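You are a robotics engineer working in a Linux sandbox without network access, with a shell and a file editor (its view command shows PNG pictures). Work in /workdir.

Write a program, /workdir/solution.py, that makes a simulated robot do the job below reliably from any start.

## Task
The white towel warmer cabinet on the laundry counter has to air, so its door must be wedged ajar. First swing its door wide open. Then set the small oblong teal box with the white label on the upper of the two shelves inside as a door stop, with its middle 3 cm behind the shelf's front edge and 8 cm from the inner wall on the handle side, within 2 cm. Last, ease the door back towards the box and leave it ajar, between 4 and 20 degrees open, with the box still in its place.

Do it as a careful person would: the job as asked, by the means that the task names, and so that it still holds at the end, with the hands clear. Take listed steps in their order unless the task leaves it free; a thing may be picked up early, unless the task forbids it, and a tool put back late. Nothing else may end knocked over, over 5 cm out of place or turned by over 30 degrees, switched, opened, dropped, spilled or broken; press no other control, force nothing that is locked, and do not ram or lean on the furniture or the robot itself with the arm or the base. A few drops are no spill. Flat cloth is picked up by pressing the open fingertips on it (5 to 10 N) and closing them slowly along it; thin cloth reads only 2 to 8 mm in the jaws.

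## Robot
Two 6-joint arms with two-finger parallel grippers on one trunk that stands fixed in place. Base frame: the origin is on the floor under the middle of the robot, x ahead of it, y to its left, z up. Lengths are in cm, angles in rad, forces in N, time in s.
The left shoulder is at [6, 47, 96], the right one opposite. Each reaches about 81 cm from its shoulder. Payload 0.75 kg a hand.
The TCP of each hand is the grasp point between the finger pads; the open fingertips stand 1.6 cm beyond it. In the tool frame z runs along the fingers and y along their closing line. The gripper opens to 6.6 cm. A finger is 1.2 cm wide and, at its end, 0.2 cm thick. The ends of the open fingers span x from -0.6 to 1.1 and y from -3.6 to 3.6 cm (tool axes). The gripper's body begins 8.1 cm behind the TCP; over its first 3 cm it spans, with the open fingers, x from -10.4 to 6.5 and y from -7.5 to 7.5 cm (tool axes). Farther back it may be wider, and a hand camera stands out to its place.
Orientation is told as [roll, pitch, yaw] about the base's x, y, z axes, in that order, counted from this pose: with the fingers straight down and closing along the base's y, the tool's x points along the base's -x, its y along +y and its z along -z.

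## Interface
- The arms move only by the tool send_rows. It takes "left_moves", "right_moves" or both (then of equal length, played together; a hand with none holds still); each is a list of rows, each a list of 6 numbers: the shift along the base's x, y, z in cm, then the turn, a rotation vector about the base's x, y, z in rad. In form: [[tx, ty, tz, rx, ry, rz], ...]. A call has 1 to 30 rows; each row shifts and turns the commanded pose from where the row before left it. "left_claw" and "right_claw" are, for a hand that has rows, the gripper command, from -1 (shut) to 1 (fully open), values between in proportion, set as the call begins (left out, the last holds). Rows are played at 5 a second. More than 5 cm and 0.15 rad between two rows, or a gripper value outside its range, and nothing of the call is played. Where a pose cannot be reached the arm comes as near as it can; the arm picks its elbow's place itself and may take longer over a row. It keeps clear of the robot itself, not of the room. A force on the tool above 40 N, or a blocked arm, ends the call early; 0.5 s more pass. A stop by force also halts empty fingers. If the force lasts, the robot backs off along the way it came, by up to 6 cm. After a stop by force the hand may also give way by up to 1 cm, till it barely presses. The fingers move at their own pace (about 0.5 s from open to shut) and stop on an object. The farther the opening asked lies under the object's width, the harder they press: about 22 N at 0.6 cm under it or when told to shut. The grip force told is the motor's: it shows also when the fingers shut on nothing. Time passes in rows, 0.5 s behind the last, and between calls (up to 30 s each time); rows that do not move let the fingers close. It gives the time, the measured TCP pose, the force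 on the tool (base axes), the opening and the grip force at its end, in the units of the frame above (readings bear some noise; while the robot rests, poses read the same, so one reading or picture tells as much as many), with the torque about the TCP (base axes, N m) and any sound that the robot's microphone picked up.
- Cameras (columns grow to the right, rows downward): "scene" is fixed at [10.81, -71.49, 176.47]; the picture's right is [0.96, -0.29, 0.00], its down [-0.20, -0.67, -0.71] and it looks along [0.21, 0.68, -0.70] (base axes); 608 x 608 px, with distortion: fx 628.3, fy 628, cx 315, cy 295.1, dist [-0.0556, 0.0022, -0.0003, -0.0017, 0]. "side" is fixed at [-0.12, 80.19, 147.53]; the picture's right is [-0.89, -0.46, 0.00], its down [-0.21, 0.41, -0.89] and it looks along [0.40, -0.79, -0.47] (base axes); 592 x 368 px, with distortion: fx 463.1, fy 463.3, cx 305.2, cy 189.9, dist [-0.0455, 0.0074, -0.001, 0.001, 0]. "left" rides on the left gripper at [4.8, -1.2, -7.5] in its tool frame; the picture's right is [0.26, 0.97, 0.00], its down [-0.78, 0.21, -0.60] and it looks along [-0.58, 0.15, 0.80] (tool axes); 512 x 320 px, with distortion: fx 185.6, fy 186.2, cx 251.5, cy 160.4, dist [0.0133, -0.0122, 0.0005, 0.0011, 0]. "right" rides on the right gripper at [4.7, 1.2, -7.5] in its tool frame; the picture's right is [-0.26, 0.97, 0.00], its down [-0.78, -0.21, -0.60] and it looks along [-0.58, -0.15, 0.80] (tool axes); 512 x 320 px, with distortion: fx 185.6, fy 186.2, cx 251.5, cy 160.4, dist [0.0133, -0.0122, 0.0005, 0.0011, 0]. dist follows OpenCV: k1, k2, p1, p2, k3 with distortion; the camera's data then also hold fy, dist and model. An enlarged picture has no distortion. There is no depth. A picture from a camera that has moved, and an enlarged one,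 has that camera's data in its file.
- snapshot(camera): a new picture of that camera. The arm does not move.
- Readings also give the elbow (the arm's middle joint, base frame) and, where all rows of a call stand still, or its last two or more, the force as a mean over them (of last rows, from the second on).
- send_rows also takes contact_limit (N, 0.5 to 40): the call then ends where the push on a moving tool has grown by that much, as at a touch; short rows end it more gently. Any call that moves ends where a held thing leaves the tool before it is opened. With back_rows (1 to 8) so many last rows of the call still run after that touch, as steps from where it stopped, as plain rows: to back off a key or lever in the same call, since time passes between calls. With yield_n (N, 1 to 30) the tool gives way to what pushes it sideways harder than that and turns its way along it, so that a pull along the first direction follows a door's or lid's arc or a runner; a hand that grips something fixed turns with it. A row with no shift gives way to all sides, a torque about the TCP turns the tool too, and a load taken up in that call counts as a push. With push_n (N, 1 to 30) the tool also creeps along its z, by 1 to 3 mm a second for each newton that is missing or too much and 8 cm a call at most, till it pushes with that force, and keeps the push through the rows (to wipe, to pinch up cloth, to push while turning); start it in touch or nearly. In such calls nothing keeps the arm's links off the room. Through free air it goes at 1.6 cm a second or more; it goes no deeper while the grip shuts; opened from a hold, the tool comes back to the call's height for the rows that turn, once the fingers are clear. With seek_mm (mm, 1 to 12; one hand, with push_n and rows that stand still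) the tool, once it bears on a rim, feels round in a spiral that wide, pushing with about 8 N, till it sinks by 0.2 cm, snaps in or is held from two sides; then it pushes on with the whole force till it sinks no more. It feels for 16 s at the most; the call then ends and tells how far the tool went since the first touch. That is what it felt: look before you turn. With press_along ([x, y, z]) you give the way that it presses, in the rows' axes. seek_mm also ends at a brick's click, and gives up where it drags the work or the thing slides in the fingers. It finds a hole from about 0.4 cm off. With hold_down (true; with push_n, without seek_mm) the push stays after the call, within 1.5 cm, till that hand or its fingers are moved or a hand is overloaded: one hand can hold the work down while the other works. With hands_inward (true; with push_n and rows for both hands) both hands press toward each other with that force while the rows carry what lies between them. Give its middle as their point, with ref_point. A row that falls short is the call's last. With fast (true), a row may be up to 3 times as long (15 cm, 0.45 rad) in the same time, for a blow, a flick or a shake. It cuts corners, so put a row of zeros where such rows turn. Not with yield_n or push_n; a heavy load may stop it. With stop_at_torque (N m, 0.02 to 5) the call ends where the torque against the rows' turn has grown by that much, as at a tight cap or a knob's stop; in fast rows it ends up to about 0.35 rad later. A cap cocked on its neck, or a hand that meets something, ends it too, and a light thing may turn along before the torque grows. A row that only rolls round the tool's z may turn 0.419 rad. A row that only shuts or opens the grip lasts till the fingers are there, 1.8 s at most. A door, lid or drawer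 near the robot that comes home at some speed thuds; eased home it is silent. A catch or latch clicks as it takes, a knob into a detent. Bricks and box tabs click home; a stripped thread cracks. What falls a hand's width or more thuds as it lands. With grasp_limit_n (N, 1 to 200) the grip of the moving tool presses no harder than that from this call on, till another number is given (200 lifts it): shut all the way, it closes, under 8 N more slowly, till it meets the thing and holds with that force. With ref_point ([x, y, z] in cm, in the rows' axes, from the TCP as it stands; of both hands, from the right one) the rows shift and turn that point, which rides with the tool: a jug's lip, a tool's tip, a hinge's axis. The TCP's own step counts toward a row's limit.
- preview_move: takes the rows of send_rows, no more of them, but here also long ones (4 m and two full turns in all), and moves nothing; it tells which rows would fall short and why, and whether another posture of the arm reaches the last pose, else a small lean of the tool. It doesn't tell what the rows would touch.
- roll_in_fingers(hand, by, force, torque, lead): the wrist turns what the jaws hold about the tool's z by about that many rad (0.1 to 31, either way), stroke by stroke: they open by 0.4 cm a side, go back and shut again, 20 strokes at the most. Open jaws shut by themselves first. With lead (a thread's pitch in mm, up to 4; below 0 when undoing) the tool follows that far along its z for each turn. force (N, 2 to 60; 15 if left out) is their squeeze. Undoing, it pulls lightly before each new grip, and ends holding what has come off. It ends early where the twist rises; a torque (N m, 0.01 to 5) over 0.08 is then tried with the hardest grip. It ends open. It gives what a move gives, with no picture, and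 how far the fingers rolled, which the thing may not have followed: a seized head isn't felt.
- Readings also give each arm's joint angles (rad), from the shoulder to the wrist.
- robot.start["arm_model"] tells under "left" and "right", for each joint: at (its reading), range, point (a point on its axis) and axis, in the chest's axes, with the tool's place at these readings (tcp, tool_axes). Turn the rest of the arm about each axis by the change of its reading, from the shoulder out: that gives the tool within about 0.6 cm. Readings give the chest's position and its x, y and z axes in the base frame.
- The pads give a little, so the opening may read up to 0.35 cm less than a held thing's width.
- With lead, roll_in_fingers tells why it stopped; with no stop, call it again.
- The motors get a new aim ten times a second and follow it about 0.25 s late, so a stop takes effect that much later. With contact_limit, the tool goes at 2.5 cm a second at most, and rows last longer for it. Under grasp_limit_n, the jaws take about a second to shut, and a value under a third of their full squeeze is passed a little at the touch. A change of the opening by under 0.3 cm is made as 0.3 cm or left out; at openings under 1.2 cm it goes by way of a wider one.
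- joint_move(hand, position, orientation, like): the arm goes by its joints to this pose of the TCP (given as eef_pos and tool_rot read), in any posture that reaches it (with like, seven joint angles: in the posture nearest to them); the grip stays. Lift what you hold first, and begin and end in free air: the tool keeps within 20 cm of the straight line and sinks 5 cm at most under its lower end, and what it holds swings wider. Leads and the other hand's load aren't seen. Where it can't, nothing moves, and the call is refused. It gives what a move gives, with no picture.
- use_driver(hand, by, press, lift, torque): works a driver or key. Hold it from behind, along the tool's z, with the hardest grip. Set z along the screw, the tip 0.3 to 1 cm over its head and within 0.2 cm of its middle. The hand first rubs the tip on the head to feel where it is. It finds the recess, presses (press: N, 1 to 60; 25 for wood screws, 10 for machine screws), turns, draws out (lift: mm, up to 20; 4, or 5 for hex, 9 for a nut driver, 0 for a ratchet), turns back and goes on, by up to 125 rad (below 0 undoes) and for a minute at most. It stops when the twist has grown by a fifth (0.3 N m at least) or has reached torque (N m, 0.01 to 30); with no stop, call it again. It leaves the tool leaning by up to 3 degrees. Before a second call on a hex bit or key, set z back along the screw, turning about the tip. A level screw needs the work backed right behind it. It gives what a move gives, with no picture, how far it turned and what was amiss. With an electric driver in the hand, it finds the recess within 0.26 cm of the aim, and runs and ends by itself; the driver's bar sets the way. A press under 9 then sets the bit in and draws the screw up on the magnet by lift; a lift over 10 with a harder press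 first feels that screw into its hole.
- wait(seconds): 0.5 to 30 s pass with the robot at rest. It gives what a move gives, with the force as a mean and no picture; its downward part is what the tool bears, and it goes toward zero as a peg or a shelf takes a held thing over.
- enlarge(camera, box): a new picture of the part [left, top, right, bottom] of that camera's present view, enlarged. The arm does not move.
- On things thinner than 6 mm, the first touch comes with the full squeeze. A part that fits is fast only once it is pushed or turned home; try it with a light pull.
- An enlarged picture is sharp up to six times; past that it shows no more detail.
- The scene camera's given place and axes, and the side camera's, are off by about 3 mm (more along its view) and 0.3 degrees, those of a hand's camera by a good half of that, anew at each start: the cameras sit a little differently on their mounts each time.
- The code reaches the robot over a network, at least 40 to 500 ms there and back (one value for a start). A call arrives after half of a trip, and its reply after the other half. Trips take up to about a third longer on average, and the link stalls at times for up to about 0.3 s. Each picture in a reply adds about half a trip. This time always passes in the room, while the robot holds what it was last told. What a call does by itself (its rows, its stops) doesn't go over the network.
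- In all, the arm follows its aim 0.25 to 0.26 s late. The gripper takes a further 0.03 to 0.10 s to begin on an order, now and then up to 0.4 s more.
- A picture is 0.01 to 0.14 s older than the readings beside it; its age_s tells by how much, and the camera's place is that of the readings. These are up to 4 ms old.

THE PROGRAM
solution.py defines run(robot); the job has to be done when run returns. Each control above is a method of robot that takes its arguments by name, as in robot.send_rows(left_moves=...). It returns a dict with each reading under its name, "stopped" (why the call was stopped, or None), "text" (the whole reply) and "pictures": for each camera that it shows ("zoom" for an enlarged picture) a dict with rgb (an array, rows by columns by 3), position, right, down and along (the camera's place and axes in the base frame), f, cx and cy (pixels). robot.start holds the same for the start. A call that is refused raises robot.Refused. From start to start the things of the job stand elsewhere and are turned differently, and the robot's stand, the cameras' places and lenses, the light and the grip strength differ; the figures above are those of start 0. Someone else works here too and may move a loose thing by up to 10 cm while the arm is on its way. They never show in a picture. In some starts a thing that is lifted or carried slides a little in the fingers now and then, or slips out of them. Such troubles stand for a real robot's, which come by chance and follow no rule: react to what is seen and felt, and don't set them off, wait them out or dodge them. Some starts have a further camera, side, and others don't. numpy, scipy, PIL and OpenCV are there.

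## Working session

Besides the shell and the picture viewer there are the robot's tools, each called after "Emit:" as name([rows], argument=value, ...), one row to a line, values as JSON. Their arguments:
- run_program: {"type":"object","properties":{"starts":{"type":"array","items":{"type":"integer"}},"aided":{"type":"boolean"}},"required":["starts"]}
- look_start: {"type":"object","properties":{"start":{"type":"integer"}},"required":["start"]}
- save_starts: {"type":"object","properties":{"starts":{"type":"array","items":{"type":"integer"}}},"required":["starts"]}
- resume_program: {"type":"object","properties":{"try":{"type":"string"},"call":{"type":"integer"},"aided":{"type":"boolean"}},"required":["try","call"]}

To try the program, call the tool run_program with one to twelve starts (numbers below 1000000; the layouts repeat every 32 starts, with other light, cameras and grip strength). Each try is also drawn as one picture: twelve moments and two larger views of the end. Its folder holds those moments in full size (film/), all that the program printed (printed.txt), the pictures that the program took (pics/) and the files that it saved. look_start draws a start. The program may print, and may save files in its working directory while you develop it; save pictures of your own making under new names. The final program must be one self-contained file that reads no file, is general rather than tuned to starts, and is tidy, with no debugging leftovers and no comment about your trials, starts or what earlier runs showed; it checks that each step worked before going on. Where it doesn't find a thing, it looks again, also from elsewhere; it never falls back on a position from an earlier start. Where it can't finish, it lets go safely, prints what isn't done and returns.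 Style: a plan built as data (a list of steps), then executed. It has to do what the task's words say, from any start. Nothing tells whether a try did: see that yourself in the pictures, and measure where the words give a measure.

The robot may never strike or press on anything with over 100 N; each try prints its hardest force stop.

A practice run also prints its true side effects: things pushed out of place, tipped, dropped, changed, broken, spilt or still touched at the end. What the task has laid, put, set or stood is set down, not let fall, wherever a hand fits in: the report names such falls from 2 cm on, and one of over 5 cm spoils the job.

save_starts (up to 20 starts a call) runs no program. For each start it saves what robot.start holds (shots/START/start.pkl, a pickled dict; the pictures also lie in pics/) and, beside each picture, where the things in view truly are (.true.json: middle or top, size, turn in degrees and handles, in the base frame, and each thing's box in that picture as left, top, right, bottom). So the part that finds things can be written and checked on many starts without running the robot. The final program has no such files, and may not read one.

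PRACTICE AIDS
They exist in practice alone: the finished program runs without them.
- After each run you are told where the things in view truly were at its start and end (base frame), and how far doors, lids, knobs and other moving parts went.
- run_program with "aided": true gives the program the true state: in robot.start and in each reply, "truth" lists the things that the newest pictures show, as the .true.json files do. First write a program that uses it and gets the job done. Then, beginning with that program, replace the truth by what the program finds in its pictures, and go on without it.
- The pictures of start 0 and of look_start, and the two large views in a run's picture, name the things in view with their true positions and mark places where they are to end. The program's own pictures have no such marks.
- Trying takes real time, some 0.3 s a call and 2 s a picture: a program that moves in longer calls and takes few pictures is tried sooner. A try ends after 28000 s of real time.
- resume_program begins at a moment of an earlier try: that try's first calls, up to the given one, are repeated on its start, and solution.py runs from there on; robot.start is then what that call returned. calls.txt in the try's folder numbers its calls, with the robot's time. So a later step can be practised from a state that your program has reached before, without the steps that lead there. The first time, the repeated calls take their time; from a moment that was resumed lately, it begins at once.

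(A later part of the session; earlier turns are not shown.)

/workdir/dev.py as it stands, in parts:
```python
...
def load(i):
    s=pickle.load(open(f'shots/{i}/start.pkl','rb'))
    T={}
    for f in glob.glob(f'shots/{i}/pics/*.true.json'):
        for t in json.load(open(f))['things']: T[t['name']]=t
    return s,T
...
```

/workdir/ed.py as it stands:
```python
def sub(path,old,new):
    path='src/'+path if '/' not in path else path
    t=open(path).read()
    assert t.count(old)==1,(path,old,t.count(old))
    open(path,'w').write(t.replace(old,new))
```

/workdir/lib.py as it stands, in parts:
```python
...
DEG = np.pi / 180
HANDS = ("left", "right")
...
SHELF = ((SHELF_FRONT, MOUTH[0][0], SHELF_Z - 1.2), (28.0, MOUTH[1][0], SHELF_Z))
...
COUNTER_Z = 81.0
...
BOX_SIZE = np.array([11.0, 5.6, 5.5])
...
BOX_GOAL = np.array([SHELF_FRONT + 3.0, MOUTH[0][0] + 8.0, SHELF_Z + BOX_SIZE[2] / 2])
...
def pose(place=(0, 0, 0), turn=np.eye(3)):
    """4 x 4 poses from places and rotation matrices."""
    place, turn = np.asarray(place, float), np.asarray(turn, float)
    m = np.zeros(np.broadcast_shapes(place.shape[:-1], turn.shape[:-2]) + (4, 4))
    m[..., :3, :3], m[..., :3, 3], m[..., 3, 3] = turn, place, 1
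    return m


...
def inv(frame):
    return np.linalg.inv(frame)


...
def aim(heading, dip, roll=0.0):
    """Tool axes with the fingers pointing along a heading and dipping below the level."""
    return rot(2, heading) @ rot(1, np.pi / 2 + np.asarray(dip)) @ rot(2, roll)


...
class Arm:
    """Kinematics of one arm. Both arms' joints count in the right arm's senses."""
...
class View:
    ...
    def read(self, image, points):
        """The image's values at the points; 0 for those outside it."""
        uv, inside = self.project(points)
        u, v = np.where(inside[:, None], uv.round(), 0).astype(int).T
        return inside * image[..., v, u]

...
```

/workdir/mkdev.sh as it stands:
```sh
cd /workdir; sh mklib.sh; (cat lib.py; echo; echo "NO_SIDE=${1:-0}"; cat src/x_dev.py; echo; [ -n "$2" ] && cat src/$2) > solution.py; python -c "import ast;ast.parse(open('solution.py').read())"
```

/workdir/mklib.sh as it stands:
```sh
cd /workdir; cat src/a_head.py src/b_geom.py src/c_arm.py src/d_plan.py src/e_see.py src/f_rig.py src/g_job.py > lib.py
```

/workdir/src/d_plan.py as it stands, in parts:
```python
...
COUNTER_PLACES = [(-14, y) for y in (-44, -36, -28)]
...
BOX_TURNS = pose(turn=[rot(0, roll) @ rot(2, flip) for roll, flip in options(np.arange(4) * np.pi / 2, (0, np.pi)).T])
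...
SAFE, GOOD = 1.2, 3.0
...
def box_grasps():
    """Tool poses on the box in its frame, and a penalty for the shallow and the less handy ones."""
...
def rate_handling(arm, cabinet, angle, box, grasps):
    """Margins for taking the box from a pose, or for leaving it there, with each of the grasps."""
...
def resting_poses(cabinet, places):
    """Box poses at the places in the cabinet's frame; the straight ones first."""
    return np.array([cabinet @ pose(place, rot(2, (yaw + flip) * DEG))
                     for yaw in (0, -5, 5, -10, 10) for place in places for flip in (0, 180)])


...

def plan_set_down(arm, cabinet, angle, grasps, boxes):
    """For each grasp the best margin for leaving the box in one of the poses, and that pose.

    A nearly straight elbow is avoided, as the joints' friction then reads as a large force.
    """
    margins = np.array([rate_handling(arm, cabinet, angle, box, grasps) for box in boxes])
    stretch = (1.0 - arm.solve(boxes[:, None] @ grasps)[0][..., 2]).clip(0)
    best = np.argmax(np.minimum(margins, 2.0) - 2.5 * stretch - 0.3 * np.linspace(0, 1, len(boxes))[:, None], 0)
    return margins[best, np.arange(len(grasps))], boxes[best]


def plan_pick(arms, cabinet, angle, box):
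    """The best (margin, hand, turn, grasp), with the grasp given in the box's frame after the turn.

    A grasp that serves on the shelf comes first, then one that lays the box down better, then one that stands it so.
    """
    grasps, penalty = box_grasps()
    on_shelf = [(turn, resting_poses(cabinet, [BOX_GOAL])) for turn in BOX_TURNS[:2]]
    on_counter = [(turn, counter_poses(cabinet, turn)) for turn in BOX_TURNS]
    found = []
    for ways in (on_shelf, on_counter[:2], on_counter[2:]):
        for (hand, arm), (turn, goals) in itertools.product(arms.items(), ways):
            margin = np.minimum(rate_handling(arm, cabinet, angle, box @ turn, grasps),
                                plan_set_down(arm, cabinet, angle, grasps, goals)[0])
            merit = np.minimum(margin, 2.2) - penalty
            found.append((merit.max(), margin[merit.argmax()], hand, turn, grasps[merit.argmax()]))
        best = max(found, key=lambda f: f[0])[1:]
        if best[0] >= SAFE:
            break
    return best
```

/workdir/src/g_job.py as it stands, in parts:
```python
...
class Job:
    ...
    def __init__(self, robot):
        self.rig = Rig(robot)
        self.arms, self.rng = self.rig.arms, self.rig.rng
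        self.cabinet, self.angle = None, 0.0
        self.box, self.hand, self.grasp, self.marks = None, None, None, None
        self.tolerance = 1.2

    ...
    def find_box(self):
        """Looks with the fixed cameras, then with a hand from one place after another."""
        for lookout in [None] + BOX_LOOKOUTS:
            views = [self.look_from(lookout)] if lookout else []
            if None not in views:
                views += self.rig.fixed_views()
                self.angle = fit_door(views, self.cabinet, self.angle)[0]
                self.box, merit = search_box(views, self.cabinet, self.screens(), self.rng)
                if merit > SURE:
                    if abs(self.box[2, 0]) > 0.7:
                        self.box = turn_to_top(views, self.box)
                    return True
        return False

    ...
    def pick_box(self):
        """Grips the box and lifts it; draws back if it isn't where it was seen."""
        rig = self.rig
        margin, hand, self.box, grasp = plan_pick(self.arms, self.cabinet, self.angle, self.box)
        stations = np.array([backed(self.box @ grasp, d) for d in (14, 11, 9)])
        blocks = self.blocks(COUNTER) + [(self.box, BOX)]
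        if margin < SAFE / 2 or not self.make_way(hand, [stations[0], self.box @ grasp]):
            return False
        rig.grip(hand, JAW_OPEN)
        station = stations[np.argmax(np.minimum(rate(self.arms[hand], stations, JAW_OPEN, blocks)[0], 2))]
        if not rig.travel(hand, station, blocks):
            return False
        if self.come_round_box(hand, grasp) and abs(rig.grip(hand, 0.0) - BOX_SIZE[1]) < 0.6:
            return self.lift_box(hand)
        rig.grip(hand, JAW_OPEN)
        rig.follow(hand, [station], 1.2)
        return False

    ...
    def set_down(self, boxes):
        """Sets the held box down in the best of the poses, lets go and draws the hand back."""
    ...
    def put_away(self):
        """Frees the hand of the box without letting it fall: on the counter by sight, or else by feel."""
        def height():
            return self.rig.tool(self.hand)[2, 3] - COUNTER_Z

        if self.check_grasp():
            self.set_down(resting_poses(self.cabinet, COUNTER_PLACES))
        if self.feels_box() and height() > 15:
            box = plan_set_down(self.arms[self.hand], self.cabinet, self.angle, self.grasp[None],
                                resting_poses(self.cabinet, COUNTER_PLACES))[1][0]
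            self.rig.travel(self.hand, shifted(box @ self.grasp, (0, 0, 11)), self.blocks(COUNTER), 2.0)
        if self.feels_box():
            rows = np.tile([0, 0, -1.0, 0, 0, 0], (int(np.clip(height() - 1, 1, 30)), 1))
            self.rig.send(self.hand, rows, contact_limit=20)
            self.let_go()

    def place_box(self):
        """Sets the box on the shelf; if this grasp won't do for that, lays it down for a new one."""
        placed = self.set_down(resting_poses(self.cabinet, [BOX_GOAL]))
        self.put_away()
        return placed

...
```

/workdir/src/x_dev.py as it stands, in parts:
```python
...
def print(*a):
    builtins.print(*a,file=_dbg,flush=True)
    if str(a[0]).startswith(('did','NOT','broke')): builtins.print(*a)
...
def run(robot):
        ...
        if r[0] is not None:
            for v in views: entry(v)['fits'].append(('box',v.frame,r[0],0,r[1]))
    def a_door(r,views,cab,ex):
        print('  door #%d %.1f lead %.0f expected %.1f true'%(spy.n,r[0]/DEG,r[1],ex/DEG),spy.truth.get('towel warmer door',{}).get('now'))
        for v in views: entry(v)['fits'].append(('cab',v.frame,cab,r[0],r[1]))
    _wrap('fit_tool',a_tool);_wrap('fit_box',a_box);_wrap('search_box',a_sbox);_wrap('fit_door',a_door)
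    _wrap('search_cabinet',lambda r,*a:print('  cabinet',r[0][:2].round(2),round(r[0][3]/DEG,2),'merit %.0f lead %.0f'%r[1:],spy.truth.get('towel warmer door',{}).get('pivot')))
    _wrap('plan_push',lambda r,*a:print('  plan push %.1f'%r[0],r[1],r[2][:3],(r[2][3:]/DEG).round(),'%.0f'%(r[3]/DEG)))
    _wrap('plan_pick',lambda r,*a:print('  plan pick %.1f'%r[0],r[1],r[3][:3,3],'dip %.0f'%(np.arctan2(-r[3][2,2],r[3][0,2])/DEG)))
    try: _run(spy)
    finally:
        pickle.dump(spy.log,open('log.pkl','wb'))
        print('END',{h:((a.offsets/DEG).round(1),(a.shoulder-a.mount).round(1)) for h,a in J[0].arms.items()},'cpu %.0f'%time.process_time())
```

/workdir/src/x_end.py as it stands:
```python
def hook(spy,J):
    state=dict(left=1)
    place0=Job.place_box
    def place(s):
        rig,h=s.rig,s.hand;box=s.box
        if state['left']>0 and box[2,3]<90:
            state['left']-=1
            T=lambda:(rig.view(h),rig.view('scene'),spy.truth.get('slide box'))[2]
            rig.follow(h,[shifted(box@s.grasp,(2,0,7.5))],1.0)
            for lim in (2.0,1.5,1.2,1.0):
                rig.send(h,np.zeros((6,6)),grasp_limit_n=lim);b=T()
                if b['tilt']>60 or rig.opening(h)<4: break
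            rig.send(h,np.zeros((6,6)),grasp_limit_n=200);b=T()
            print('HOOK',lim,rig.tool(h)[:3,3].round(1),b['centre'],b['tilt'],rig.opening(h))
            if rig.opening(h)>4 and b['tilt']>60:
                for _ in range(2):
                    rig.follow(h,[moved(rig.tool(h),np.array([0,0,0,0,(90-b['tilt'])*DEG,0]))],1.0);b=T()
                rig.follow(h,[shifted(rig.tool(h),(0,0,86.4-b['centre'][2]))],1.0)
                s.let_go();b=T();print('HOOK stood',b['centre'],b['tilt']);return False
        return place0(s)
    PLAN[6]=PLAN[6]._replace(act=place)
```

```bash
cd /workdir; cp src_bak5/d_plan.py src/d_plan.py; cat > e1.py <<'EOF'
from ed import sub
sub('src/d_plan.py','''def plan_set_down(arm, cabinet, angle, grasps, boxes):''','''def standing_poses(cabinet):
    """Poses of the box on its end on the counter, with its top to the front or to a side."""
    return np.array([cabinet @ pose((x, y, COUNTER_Z + BOX_SIZE[0] / 2), aim(yaw * DEG, 0))
                     for yaw in (180, 150, -150, 120, -120, 90, -90) for x, y, _ in COUNTER_PLACES])


def is_upright(box):
    return box[2, 2] > 0.7


def plan_set_down(arm, cabinet, angle, grasps, boxes):''')
s=open('src/d_plan.py').read()
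i=s.index('def plan_pick(')
s=s[:i]+'''def plan_carry(arms, cabinet, angle, box, turns, goals):
    """The best (margin, hand, turn, grasp) to bring the box to one of the goals; the grasp is in the turned frame."""
    grasps, penalty = box_grasps()
    found = []
    for (hand, arm), turn in itertools.product(arms.items(), turns):
        margin = rate_handling(arm, cabinet, angle, box @ turn, grasps)
        if margin.max() > 0:
            margin = np.minimum(margin, plan_set_down(arm, cabinet, angle, grasps, goals @ turn)[0])
        merit = np.minimum(margin, 2.2) - penalty
        found.append((merit.max(), margin[merit.argmax()], hand, turn, grasps[merit.argmax()]))
    return max(found, key=lambda f: f[0])[1:]


def plan_pick(arms, cabinet, angle, box):
    """The best (margin, hand, turn, grasp) for the box, and the poses in which it may go back on the counter.

    A grasp that serves on the shelf comes first, then one that lays the box down better. A box on
    its end that no grasp would bring top up is stood anew, so that the next one does.
    """
    shelf, counter = resting_poses(cabinet, [BOX_GOAL]), resting_poses(cabinet, COUNTER_PLACES)
    for goals in (shelf, counter):
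        best = plan_carry(arms, cabinet, angle, box, BOX_TURNS[:2], goals)
        if best[0] >= SAFE:
            break
    if best[0] >= SAFE or is_upright(box):
        return best, counter
    stands = standing_poses(cabinet)
    margins = np.array([plan_carry(arms, cabinet, angle, stand, BOX_TURNS[:1], shelf)[0] for stand in stands])
    stands = stands[margins >= min(margins.max(), 2.0)]
    best = plan_carry(arms, cabinet, angle, box, BOX_TURNS[::2], stands)
    return best, stands @ best[2]

'''
open('src/d_plan.py','w').write(s)
EOF
python e1.py; sh mklib.sh
cat > q5.py <<'EOF'
import lib,dev,sys,time
from lib import *
start=dev.load(0)[0]
arms={h:Arm(h,start) for h in HANDS}
for xy in ((59.9,44.8),(64.9,44.8),(59.9,19.8),(64.9,14.8)):
    cab=pose((*xy,0));print(xy)
    for uv in ((-19,-44),(-14,-47),(-13,-39),(-9,-41),(-5,-34)):
        for yaw in (0,25,-25,-90):
            box=cab@pose((*uv,COUNTER_Z+5.5),aim(yaw*DEG,0));t=time.time();out=[]
            for k in range(4):
                (m,h,turn,g),rests=plan_pick(arms,cab,96*DEG,box)
                s='%s %.1f t%d d%3.0f a%.1f'%(h[0],m,[np.allclose(turn,x) for x in BOX_TURNS].index(True),np.arctan2(-g[2,2],g[0,2])/DEG,g[0,3])
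                if m<SAFE/2: out.append(s+' FAIL');break
                ms=plan_set_down(arms[h],cab,96*DEG,g[None],resting_poses(cab,[BOX_GOAL]))[0][0]
                if is_upright(rests[0]) and ms>SAFE/2: out.append(s+' SHELF');break
                box=plan_set_down(arms[h],cab,96*DEG,g[None],rests)[1][0]
                if not is_upright(box): box=box@inv(turn)
                r=inv(cab)@box
                out.append(s+' -> %.0f %s'%(r[1,3],'flat' if r[2,2]>.5 else 'end %.0f'%(np.arctan2(r[1,2],r[0,2])/DEG)))
            print('  ',uv,yaw,' | '.join(out),'%.1fs'%(time.time()-t))
EOF
python q5.py
```

```text
(59.9, 44.8)
   (-19, -44) 0 l 4.2 t6 d 45 a0.0 -> -36 end 120 | l 2.5 t0 d 30 a-3.0 SHELF 3.1s
   (-19, -44) 25 r 4.6 t4 d 45 a0.0 -> -44 end 90 | l 2.5 t0 d 30 a-3.0 SHELF 3.2s
   (-19, -44) -25 l 3.1 t6 d 45 a0.0 -> -36 end 120 | l 2.5 t0 d 30 a-3.0 SHELF 3.1s
   (-19, -44) -90 r 2.9 t0 d 45 a0.0 -> -44 flat | l 2.3 t0 d 30 a-3.6 SHELF 0.9s
   (-14, -47) 0 l 3.8 t6 d 45 a0.0 -> -36 end 120 | l 2.5 t0 d 30 a-3.0 SHELF 3.1s
   (-14, -47) 25 l 2.9 t6 d 45 a0.0 -> -36 end 120 | l 2.5 t0 d 30 a-3.0 SHELF 2.9s
   (-14, -47) -25 r 2.8 t4 d 45 a0.0 -> -44 end 90 | l 2.5 t0 d 30 a-3.0 SHELF 3.0s
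   (-14, -47) -90 r 2.9 t0 d 45 a0.0 -> -44 flat | l 2.3 t0 d 30 a-3.6 SHELF 0.9s
   (-13, -39) 0 l 2.4 t6 d 45 a0.0 -> -36 end 120 | l 2.5 t0 d 30 a-3.0 SHELF 3.0s
   (-13, -39) 25 l 2.9 t6 d 45 a0.0 -> -36 end 120 | l 2.5 t0 d 30 a-3.0 SHELF 3.0s
   (-13, -39) -25 l 2.9 t6 d 30 a-2.2 -> -36 end 120 | l 2.5 t0 d 30 a-3.0 SHELF 3.0s
   (-13, -39) -90 r 2.9 t0 d 45 a0.0 -> -44 flat | l 2.3 t0 d 30 a-3.6 SHELF 0.9s
   (-9, -41) 0 l 3.2 t6 d 30 a-2.2 -> -36 end 120 | l 2.5 t0 d 30 a-3.0 SHELF 3.0s
   (-9, -41) 25 l 3.7 t6 d 45 a0.0 -> -36 end 120 | l 2.5 t0 d 30 a-3.0 SHELF 3.1s
   (-9, -41) -25 l 1.9 t4 d 25 a-3.0 -> -28 end -150 | l 2.5 t0 d 30 a-3.0 SHELF 2.9s
   (-9, -41) -90 r 2.5 t0 d 45 a0.0 -> -44 flat | l 2.3 t0 d 30 a-3.6 SHELF 0.8s
   (-5, -34) 0 l 1.9 t4 d 25 a-3.0 -> -28 end -150 | l 2.5 t0 d 30 a-3.0 SHELF 3.1s
   (-5, -34) 25 l 2.6 t6 d 30 a-2.2 -> -36 end 120 | l 2.5 t0 d 30 a-3.0 SHELF 3.1s
   (-5, -34) -25 l 1.0 t4 d 30 a-2.2 -> -28 end -120 | l 2.5 t0 d 30 a-3.0 SHELF 2.8s
   (-5, -34) -90 l 3.2 t2 d 45 a0.0 -> -44 end 180 | l 2.5 t0 d 30 a-3.0 SHELF 3.1s
(64.9, 44.8)
   (-19, -44) 0 l 4.9 t6 d 45 a0.0 -> -28 end 120 | l 2.6 t0 d 30 a-3.6 SHELF 2.3s
   (-19, -44) 25 l 2.7 t6 d 45 a0.0 -> -28 end 120 | l 2.6 t0 d 30 a-3.6 SHELF 2.4s
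   (-19, -44) -25 l 3.2 t6 d 45 a0.0 -> -28 end 120 | l 2.6 t0 d 30 a-3.6 SHELF 2.3s
   (-19, -44) -90 r 2.9 t0 d 45 a0.0 -> -44 flat | l 2.2 t0 d 30 a-3.6 SHELF 0.7s
   (-14, -47) 0 l 3.1 t6 d 45 a0.0 -> -28 end 120 | l 2.6 t0 d 30 a-3.6 SHELF 2.3s
   (-14, -47) 25 l 4.1 t6 d 45 a0.0 -> -28 end 120 | l 2.6 t0 d 30 a-3.6 SHELF 2.4s
   (-14, -47) -25 l 1.0 t4 d 30 a-2.2 -> -28 end -120 | l 2.6 t0 d 25 a-3.0 SHELF 2.1s
   (-14, -47) -90 r 2.9 t0 d 45 a0.0 -> -44 flat | l 2.2 t0 d 30 a-3.6 SHELF 0.7s
   (-13, -39) 0 l 3.0 t6 d 45 a0.0 -> -28 end 120 | l 2.6 t0 d 30 a-3.6 SHELF 2.3s
   (-13, -39) 25 l 4.0 t6 d 45 a0.0 -> -28 end 120 | l 2.6 t0 d 30 a-3.6 SHELF 2.3s
   (-13, -39) -25 l 1.9 t4 d 25 a-2.2 -> -28 end -120 | l 2.6 t0 d 25 a-3.0 SHELF 2.2s
   (-13, -39) -90 r 2.2 t0 d 60 a-2.2 -> -44 flat | l 2.0 t0 d 30 a-3.6 SHELF 0.6s
   (-9, -41) 0 l 2.7 t6 d 45 a0.0 -> -28 end 120 | l 2.6 t0 d 30 a-3.6 SHELF 2.1s
   (-9, -41) 25 l 4.6 t6 d 45 a0.0 -> -28 end 120 | l 2.6 t0 d 30 a-3.6 SHELF 2.3s
   (-9, -41) -25 l 1.6 t4 d 25 a-2.2 -> -28 end -120 | l 2.6 t0 d 25 a-3.0 SHELF 2.0s
   (-9, -41) -90 r 1.2 t0 d 75 a-3.6 -> -44 flat | l 2.0 t0 d 30 a-3.6 SHELF 0.4s
   (-5, -34) 0 l 1.5 t4 d 25 a-2.2 -> -28 end -120 | l 2.6 t0 d 25 a-3.0 SHELF 2.1s
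   (-5, -34) 25 l 2.6 t6 d 30 a-2.2 -> -28 end 120 | l 2.6 t0 d 30 a-3.6 SHELF 2.2s
   (-5, -34) -25 l -0.3 t4 d 35 a-2.2 FAIL 1.8s
   (-5, -34) -90 l 3.9 t2 d 45 a0.0 -> -44 end 180 | l 2.0 t0 d 30 a-3.0 SHELF 2.3s
(59.9, 19.8)
   (-19, -44) 0 r 2.6 t0 d 25 a-3.0 SHELF 0.1s
   (-19, -44) 25 r 2.2 t0 d 25 a-2.2 SHELF 0.1s
   (-19, -44) -25 r 2.5 t0 d 30 a-3.0 SHELF 0.2s
   (-19, -44) -90 r 2.5 t0 d 30 a-3.0 SHELF 0.2s
   (-14, -47) 0 r 1.7 t0 d 25 a-2.2 SHELF 0.1s
   (-14, -47) 25 r 4.9 t2 d 45 a0.0 -> -44 end -120 | r 2.5 t0 d 30 a-3.0 SHELF 2.7s
   (-14, -47) -25 r 2.4 t0 d 30 a-3.0 SHELF 0.1s
   (-14, -47) -90 r 2.5 t0 d 30 a-3.0 SHELF 0.2s
   (-13, -39) 0 r 4.9 t2 d 45 a0.0 -> -44 end -120 | r 2.5 t0 d 30 a-3.0 SHELF 3.2s
   (-13, -39) 25 r 4.9 t2 d 45 a0.0 -> -44 end -120 | r 2.5 t0 d 30 a-3.0 SHELF 3.0s
   (-13, -39) -25 r 4.3 t2 d 45 a0.0 -> -44 end -120 | r 2.5 t0 d 30 a-3.0 SHELF 4.0s
   (-13, -39) -90 r 2.5 t0 d 30 a-3.0 SHELF 0.2s
   (-9, -41) 0 r 4.9 t2 d 45 a0.0 -> -44 end -120 | r 2.5 t0 d 30 a-3.0 SHELF 2.8s
   (-9, -41) 25 r 2.7 t2 d 45 a0.0 -> -44 end -120 | r 2.5 t0 d 30 a-3.0 SHELF 3.2s
   (-9, -41) -25 r 4.9 t2 d 45 a0.0 -> -44 end -120 | r 2.5 t0 d 30 a-3.0 SHELF 2.8s
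   (-9, -41) -90 r 2.5 t0 d 30 a-3.0 SHELF 0.2s
   (-5, -34) 0 r 4.8 t4 d 45 a0.0 -> -44 end 120 | r 2.5 t0 d 30 a-3.0 SHELF 2.9s
   (-5, -34) 25 r 2.2 t4 d 40 a-2.2 -> -44 end 120 | r 2.5 t0 d 30 a-3.0 SHELF 2.6s
   (-5, -34) -25 r 3.5 t4 d 45 a0.0 -> -44 end 120 | r 2.5 t0 d 30 a-3.0 SHELF 2.8s
   (-5, -34) -90 r 4.8 t2 d 45 a0.0 -> -44 end -120 | r 2.5 t0 d 30 a-3.0 SHELF 4.5s
(64.9, 14.8)
   (-19, -44) 0 r 2.0 t0 d 25 a-2.2 SHELF 0.1s
   (-19, -44) 25 r 1.3 t0 d 25 a-2.2 SHELF 0.1s
   (-19, -44) -25 r 2.5 t0 d 30 a-3.0 SHELF 0.1s
   (-19, -44) -90 r 2.5 t0 d 30 a-3.0 SHELF 0.3s
   (-14, -47) 0 r 4.9 t2 d 45 a0.0 -> -44 end -120 | r 2.5 t0 d 30 a-3.0 SHELF 3.0s
   (-14, -47) 25 r 4.9 t2 d 45 a0.0 -> -44 end -120 | r 2.5 t0 d 30 a-3.0 SHELF 2.7s
   (-14, -47) -25 r 1.5 t0 d 25 a-2.2 SHELF 0.1s
   (-14, -47) -90 r 2.5 t0 d 30 a-3.0 SHELF 0.2s
   (-13, -39) 0 r 4.9 t2 d 45 a0.0 -> -44 end -120 | r 2.5 t0 d 30 a-3.0 SHELF 2.6s
   (-13, -39) 25 r 4.9 t2 d 45 a0.0 -> -44 end -120 | r 2.5 t0 d 30 a-3.0 SHELF 2.7s
   (-13, -39) -25 r 4.9 t2 d 45 a0.0 -> -44 end -120 | r 2.5 t0 d 30 a-3.0 SHELF 2.6s
   (-13, -39) -90 r 2.5 t0 d 30 a-3.0 SHELF 0.2s
   (-9, -41) 0 r 4.9 t2 d 45 a0.0 -> -44 end -120 | r 2.5 t0 d 30 a-3.0 SHELF 2.6s
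   (-9, -41) 25 r 2.7 t2 d 45 a0.0 -> -44 end -120 | r 2.5 t0 d 30 a-3.0 SHELF 2.7s
   (-9, -41) -25 r 4.9 t2 d 45 a0.0 -> -44 end -120 | r 2.5 t0 d 30 a-3.0 SHELF 2.7s
   (-9, -41) -90 r 2.5 t0 d 30 a-3.0 SHELF 0.2s
   (-5, -34) 0 r 4.4 t4 d 45 a0.0 -> -44 end 120 | r 2.5 t0 d 30 a-3.0 SHELF 2.5s
   (-5, -34) 25 r -1.0 t4 d 60 a-2.2 FAIL 1.9s
   (-5, -34) -25 r 3.5 t4 d 45 a0.0 -> -44 end 120 | r 2.5 t0 d 30 a-3.0 SHELF 2.5s
   (-5, -34) -90 r 4.5 t2 d 45 a0.0 -> -44 end -120 | r 2.5 t0 d 30 a-3.0 SHELF 4.3s
```

```bash
cd /workdir; cat > e2.py <<'EOF'
from ed import sub
sub('src/g_job.py','''        self.box, self.hand, self.grasp, self.marks = None, None, None, None
''','''        self.box, self.rests = None, None
        self.hand, self.grasp, self.marks = None, None, None
''')
sub('src/g_job.py','''        margin, hand, self.box, grasp = plan_pick(self.arms, self.cabinet, self.angle, self.box)
''','''        (margin, hand, turn, grasp), self.rests = plan_pick(self.arms, self.cabinet, self.angle, self.box)
        self.box = self.box @ turn
''')
sub('src/g_job.py','''            self.set_down(resting_poses(self.cabinet, COUNTER_PLACES))
''','''            self.set_down(self.rests)
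''')
sub('src/g_job.py','''            box = plan_set_down(self.arms[self.hand], self.cabinet, self.angle, self.grasp[None],
                                resting_poses(self.cabinet, COUNTER_PLACES))[1][0]
''','''            box = plan_set_down(self.arms[self.hand], self.cabinet, self.angle, self.grasp[None], self.rests)[1][0]
''')
sub('src/g_job.py','''        """Sets the box on the shelf; if this grasp won't do for that, lays it down for a new one."""
        placed = self.set_down(resting_poses(self.cabinet, [BOX_GOAL]))
''','''        """Sets the box on the shelf; if this grasp won't do for that, puts it down for a new one."""
        placed = is_upright(self.rests[0]) and self.set_down(resting_poses(self.cabinet, [BOX_GOAL]))
''')
sub('src/g_job.py','''                    if abs(self.box[2, 0]) > 0.7:
''','''                    if not is_upright(self.box):
''')
sub('src/x_dev.py','''print('  plan pick %.1f'%r[0],r[1],r[3][:3,3],'dip %.0f'%(np.arctan2(-r[3][2,2],r[3][0,2])/DEG)))''','''print('  plan pick %.1f'%r[0][0],r[0][1],r[0][3][:3,3],'dip %.0f'%(np.arctan2(-r[0][3][2,2],r[0][3][0,2])/DEG),'turn',[np.allclose(r[0][2],x) for x in BOX_TURNS].index(True),'flat' if is_upright(r[1][0]) else 'STAND'))''')
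EOF
python e2.py; sh mkdev.sh 0 x_end.py; grep -n "plan_pick" *.py | grep -v "^lib\|^solution" | cut -c1-150
```

```text
e1.py:14:i=s.index('def plan_pick(')
e1.py:28:def plan_pick(arms, cabinet, angle, box):
e2.py:6:sub('src/g_job.py','''        margin, hand, self.box, grasp = plan_pick(self.arms, self.cabinet, self.angle, self.box)
e2.py:7:''','''        (margin, hand, turn, grasp), self.rests = plan_pick(self.arms, self.cabinet, self.angle, self.box)
q4.py:11:            m,h,b,g=plan_pick(arms,cab,96*DEG,box)
q5.py:11:                (m,h,turn,g),rests=plan_pick(arms,cab,96*DEG,box)
t17.py:21:        row.append(plan_pick(arms,cab,96*DEG,b)[0])
t9.py:12:        t=time.time();m,h,b,x=plan_pick(g.arms,cab,WIDE,cab@pose((u,v,83.75),rot(2,yaw*DEG)));print('  pick',(u,v,yaw),round(m,1),h,x[0,3],ro
t9.py:13:    m,h,b,x=plan_pick(g.arms,cab,WIDE,cab@pose((-8,-33,86.5),aim(.3,0)));print('  standing',round(m,1),h,x[0,3],round(np.arctan2(-x[2,2],x[0,
```

Emit:
run_program(starts=[4004,4005,4008,4001,4000,4002], aided=true)

```text
start 4004: the program ran to its end; ended at 340 s after 150 calls; force stops 0; side effects: none; picture: runs/044_start4004/film.png
truly, at the start (base frame, cm): towel warmer door middle [61.3, -1.1, 100.9], turned to 0.0 degrees (shut 0.0, open 110.0); slide box middle [43.6, -26.9, 83.7], turned -90.0 degrees; towel warmer switch middle [61.3, -16.0, 84.4], turned to -7.0 degrees (shut -7.0, open 7.0)
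truly, at the end (base frame, cm): towel warmer door middle [57.2, -1.0, 100.9], turned to 11.4 degrees (shut 0.0, open 110.0); slide box middle [66.7, -11.2, 103.5], turned -90.0 degrees; wrapped soap middle [60.0, -45.4, 82.4], turned 180.0 degrees; towel warmer switch middle [61.3, -16.0, 84.4], turned to -7.0 degrees (shut -7.0, open 7.0)
truly, parts that move: towel warmer door turns from 0 (shut) to 110 (open) degrees: 0 at the start, 0 to 96 on the way, 11.4 at the end; towel warmer switch turns from -7 (shut) to 7 (open) degrees: -7 at the start, -7 to -7 on the way, -7 at the end; cleaning top drawer slides from 0 (shut) to 360 (open) mm: 0 at the start, 0 to 0 on the way, 0 at the end; mending top drawer slides from 0 (shut) to 360 (open) mm: 0 at the start, 0 to 0 on the way, 0 at the end
did not work: pick up the box
did not work: set the box on the upper shelf

start 4005: the program ran to its end; ended at 318 s after 157 calls; force stops 0; side effects: none; picture: runs/044_start4005/film.png
truly, at the start (base frame, cm): towel warmer door middle [61.3, 23.9, 100.9], turned to 0.0 degrees (shut 0.0, open 110.0); slide box middle [45.7, -3.4, 83.7], turned -90.0 degrees
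truly, at the end (base frame, cm): towel warmer door middle [57.2, 24.0, 100.9], turned to 11.3 degrees (shut 0.0, open 110.0); slide box middle [66.9, 14.1, 103.5], turned -90.0 degrees; top towel warmer shelf top [75.8, 24.0, 100.8], turned -90.0 degrees; dish cloth middle [77.1, 23.8, 115.1], its own corners [[67.7, 33.7, 115.1], [67.1, 14.9, 115.1], [86.0, 14.3, 115.2], [86.5, 33.0, 115.2]], 100% lying open
truly, parts that move: towel warmer door turns from 0 (shut) to 110 (open) degrees: 0 at the start, 0 to 97.3 on the way, 11.3 at the end; towel warmer switch turns from -7 (shut) to 7 (open) degrees: -7 at the start, -7 to -7 on the way, -7 at the end; cleaning top drawer slides from 0 (shut) to 360 (open) mm: 0 at the start, 0 to 0 on the way, 0 at the end
did not work: set the box on the upper shelf
did not work: set the box on the upper shelf

start 4008: the program ran to its end; ended at 365 s after 176 calls; force stops 1, the hardest at 40 N; side effects: none; picture: runs/044_start4008/film.png
truly, at the start (base frame, cm): towel warmer door middle [66.3, 23.9, 100.9], turned to 0.0 degrees (shut 0.0, open 110.0); slide box middle [49.1, -2.7, 83.7], turned -90.0 degrees
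truly, at the end (base frame, cm): towel warmer door middle [62.5, 24.0, 100.9], turned to 10.6 degrees (shut 0.0, open 110.0); slide box middle [71.7, 14.2, 103.5], turned -99.0 degrees; top towel warmer shelf top [80.8, 24.0, 100.8], turned -90.0 degrees; dish cloth middle [82.1, 23.8, 115.1], its own corners [[72.7, 33.7, 115.1], [72.1, 14.9, 115.1], [91.0, 14.3, 115.2], [91.5, 33.0, 115.2]], 100% lying open
truly, parts that move: towel warmer door turns from 0 (shut) to 110 (open) degrees: 0 at the start, 0 to 97.4 on the way, 10.6 at the end; towel warmer switch turns from -7 (shut) to 7 (open) degrees: -7 at the start, -7 to -7 on the way, -7 at the end; cleaning top drawer slides from 0 (shut) to 360 (open) mm: 0 at the start, 0 to 0 on the way, 0 at the end
did not work: set the box on the upper shelf
did not work: set the box on the upper shelf
did not work: set the box on the upper shelf

start 4001: the program ran to its end; ended at 216 s after 116 calls; force stops 0; side effects: none; picture: runs/044_start4001/film.png
truly, at the start (base frame, cm): towel warmer door middle [66.3, -6.1, 100.9], turned to 0.0 degrees (shut 0.0, open 110.0); slide box middle [48.3, -30.3, 83.7], turned -90.0 degrees
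truly, at the end (base frame, cm): towel warmer door middle [62.3, -6.0, 100.9], turned to 11.1 degrees (shut 0.0, open 110.0); slide box middle [71.5, -16.4, 103.5], turned -90.0 degrees; wrapped soap middle [66.7, -52.0, 82.4], turned 180.0 degrees; towel warmer switch middle [66.3, -21.0, 84.4], turned to -7.0 degrees (shut -7.0, open 7.0)
truly, parts that move: towel warmer door turns from 0 (shut) to 110 (open) degrees: 0 at the start, 0 to 95.9 on the way, 11.1 at the end; towel warmer switch turns from -7 (shut) to 7 (open) degrees: -7 at the start, -7 to -7 on the way, -7 at the end; cleaning top drawer slides from 0 (shut) to 360 (open) mm: 0 at the start, 0 to 0 on the way, 0 at the end

start 4000: the program ran to its end; ended at 378 s after 155 calls; force stops 0; side effects: none; picture: runs/044_start4000/film.png
truly, at the start (base frame, cm): towel warmer door middle [61.3, 23.9, 100.9], turned to 0.0 degrees (shut 0.0, open 110.0); slide box middle [44.0, -0.8, 83.7], turned -90.0 degrees
truly, at the end (base frame, cm): towel warmer door middle [57.6, 24.0, 100.9], turned to 10.2 degrees (shut 0.0, open 110.0); slide box middle [66.8, 14.1, 103.5], turned -90.0 degrees; top towel warmer shelf top [75.8, 24.0, 100.8], turned -90.0 degrees; dish cloth middle [77.1, 23.8, 115.1], its own corners [[67.7, 33.7, 115.1], [67.1, 14.9, 115.1], [86.0, 14.3, 115.2], [86.5, 33.0, 115.2]], 100% lying open
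truly, parts that move: towel warmer door turns from 0 (shut) to 110 (open) degrees: 0 at the start, 0 to 96.5 on the way, 10.2 at the end; towel warmer switch turns from -7 (shut) to 7 (open) degrees: -7 at the start, -7 to -7 on the way, -7 at the end; cleaning top drawer slides from 0 (shut) to 360 (open) mm: 0 at the start, 0 to 0 on the way, 0 at the end
did not work: set the box on the upper shelf
did not work: set the box on the upper shelf

start 4002: the program ran to its end; ended at 304 s after 146 calls; force stops 0; side effects: none; picture: runs/044_start4002/film.png
truly, at the start (base frame, cm): towel warmer door middle [61.3, -1.1, 100.9], turned to 0.0 degrees (shut 0.0, open 110.0); slide box middle [44.2, -27.8, 83.7], turned -90.0 degrees
truly, at the end (base frame, cm): towel warmer door middle [57.3, -1.0, 100.9], turned to 11.1 degrees (shut 0.0, open 110.0); slide box middle [66.7, -11.5, 103.5], turned -90.0 degrees; wrapped soap middle [60.0, -46.3, 82.4], turned -180.0 degrees; towel warmer switch middle [61.4, -16.0, 84.4], turned to -7.0 degrees (shut -7.0, open 7.0)
truly, parts that move: towel warmer door turns from 0 (shut) to 110 (open) degrees: 0 at the start, 0 to 96.9 on the way, 11.1 at the end; towel warmer switch turns from -7 (shut) to 7 (open) degrees: -7 at the start, -7 to -7 on the way, -7 at the end; cleaning top drawer slides from 0 (shut) to 360 (open) mm: 0 at the start, 0 to 0 on the way, 0 at the end; mending top drawer slides from 0 (shut) to 360 (open) mm: 0 at the start, 0 to 0 on the way, 0 at the end
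did not work: pick up the box
did not work: set the box on the upper shelf
```

```bash
cd /workdir; for s in 4004 4005 4008 4001 4000 4002; do echo == $s; grep -n "HOOK\|plan pick\|search box\|did not\|stopped" runs/044_start$s/debug.txt | cut -c1-200; done
```

```text
== 4004
37:  search box #39 (array([ 43.2 , -26.83,  83.34]), 0, 0) merit 267 ([43.6, -26.9, 83.7], -90.0, 0)
39:  plan pick 2.1 right [-3.6 -0.  -0.2] dip 35 turn 0 flat
50:did not work: pick up the box
52:  search box #48 (array([ 43.32, -35.79,  83.34]), 3, 0) merit 270 ([43.7, -35.8, 83.7], -87.0, 0)
54:  plan pick 1.2 right [-3.6  0.   0.6] dip 45 turn 0 flat
77:HOOK 1.0 [ 42.3 -36.   91.5] [43.4, -35.8, 87.7] 112 5.54
83:HOOK stood [44.4, -35.5, 86.5] 90
84:did not work: set the box on the upper shelf
86:  search box #89 (array([ 44.07, -35.48,  86.12]), -152, -90) merit 236 ([44.4, -35.5, 86.5], -86.0, 90)
88:  plan pick 2.6 right [-3.  -0.  -0.2] dip 25 turn 0 flat
== 4005
37:  search box #39 (array([45.91, -2.93, 83.56]), 0, 0) merit 247 ([45.7, -3.4, 83.7], -90.0, 0)
39:  plan pick 2.3 left [-3.6 -0.  -0.2] dip 30 turn 0 flat
59:HOOK 2.0 [44.8 -2.7 90.4] [46.8, -3.5, 86.9] 92 5.55
65:HOOK stood [47.7, -3.6, 86.5] 90
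66:did not work: set the box on the upper shelf
68:  search box #71 (array([47.96, -3.07, 86.42]), -9, -90) merit 252 ([47.7, -3.6, 86.5], -96.0, 90)
70:  plan pick 3.1 left [ 0.  -0.  -0.2] dip 45 turn 6 STAND
105:did not work: set the box on the upper shelf
107:  search box #102 (array([46.3 ,  9.21, 86.43]), -18, -90) merit 219 ([46.1, 8.7, 86.5], 30.0, 90)
109:  plan pick 2.5 left [-3.  -0.  -0.2] dip 30 turn 0 flat
== 4008
37:  search box #39 (array([49.93, -3.59, 83.46]), 0, 0) merit 159 ([49.1, -2.7, 83.7], -90.0, 0)
39:  plan pick 2.6 left [-3.6 -0.  -0.2] dip 30 turn 0 flat
59:HOOK 2.0 [55.3 -3.1 91.2] [55.4, -2.7, 87.3] 110 5.53
65:HOOK stood [56.9, -2.6, 86.5] 90
66:did not work: set the box on the upper shelf
68:  search box #71 (array([57.97, -3.71, 86.14]), -22, -89) merit 249 ([56.9, -2.6, 86.5], -95.0, 90)
70:  plan pick 2.3 right [ 0.  -0.  -0.2] dip 45 turn 4 STAND
91:   #88 t176 r 18 [61.4 -9.9 90.5] F [-26 -25  -2] w 5.53 31.1 [ 0.8  1.   0.6 -0.6  1.2 -1.6] ['stopped in row 8 (right hand): the force on the tool passed its limit at 40 N (the readings are from 
92:   #89 t179 r 9 [61.9 -9.6 86.9] F [-4 -5 -1] w 5.53 30.7 [ 0.8  1.   0.7 -0.7  1.1 -1.6] ["stopped in row 7 (right hand): the force on the tool changed by as much as was asked; the commanded pose 
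95:did not work: set the box on the upper shelf
97:  search box #93 (array([61.47, -9.97, 86.24]), -48, -89) merit 222 ([60.4, -8.9, 86.5], -104.0, 90)
99:  plan pick 2.5 right [-2.2 -0.  -0.2] dip 60 turn 4 STAND
130:did not work: set the box on the upper shelf
132:  search box #121 (array([52.29,  0.82, 86.41]), -61, -89) merit 260 ([51.5, 1.5, 86.5], -1.0, 90)
134:  plan pick 2.5 left [-3.6 -0.  -0.2] dip 30 turn 0 flat
== 4001
37:  search box #39 (array([ 46.89, -30.85,  83.38]), 0, -1) merit 304 ([48.3, -30.3, 83.7], -90.0, 0)
39:  plan pick 2.0 right [-3.6 -0.  -0.2] dip 35 turn 0 flat
62:HOOK 1.0 [ 46.4 -30.8  91. ] [50.8, -30.2, 91.2] 1 5.52
== 4000
37:  search box #39 (array([44.14, -0.26, 83.47]), 0, 0) merit 123 ([44.0, -0.8, 83.7], -90.0, 0)
39:  plan pick 2.4 left [-3.  -0.  -0.2] dip 30 turn 0 flat
60:HOOK 1.5 [44.4 -0.4 91. ] [44.3, -1.1, 88.1] 132 5.54
69:HOOK stood [46.6, -1.3, 86.5] 90
70:did not work: set the box on the upper shelf
72:  search box #77 (array([46.85, -0.8 , 86.27]), -4, -90) merit 131 ([46.6, -1.3, 86.5], -95.0, 90)
74:  plan pick 4.0 left [ 0.  -0.  -0.2] dip 45 turn 6 STAND
100:   #99 t225 l 9 [47.6 10.1 86.6] F [ 4 -6 -1] w 5.46 25.3 [ 1.   0.8  1.2 -0.8  1.2 -1.3] ["stopped in row 9 (left hand): the force on the tool changed by as much as was asked; the commanded pose 
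103:did not work: set the box on the upper shelf
105:  search box #103 (array([47.06,  9.21, 86.5 ]), -11, -90) merit 151 ([47.0, 8.5, 86.5], 28.0, 90)
107:  plan pick 2.5 left [-3.  -0.  -0.2] dip 30 turn 0 flat
== 4002
36:  search box #38 (array([ 44.15, -27.51,  83.39]), 0, -1) merit 263 ([44.2, -27.8, 83.7], -90.0, 0)
38:  plan pick 2.1 right [-3.6 -0.  -0.2] dip 35 turn 0 flat
46:did not work: pick up the box
48:  search box #45 (array([ 42.26, -35.86,  83.38]), -179, 1) merit 260 ([42.4, -36.1, 83.7], -89.0, 0)
50:  plan pick 1.3 right [-3.   0.   0.6] dip 40 turn 1 flat
70:HOOK 2.0 [ 42.1 -35.5  91.8] [42.5, -36.1, 88.1] 112 5.54
76:HOOK stood [43.1, -36.2, 86.5] 90
77:did not work: set the box on the upper shelf
79:  search box #77 (array([ 43.21, -35.88,  86.18]), 38, -90) merit 233 ([43.1, -36.2, 86.5], -89.0, 90)
81:  plan pick 2.3 right [-3.  -0.  -0.2] dip 30 turn 0 flat
```

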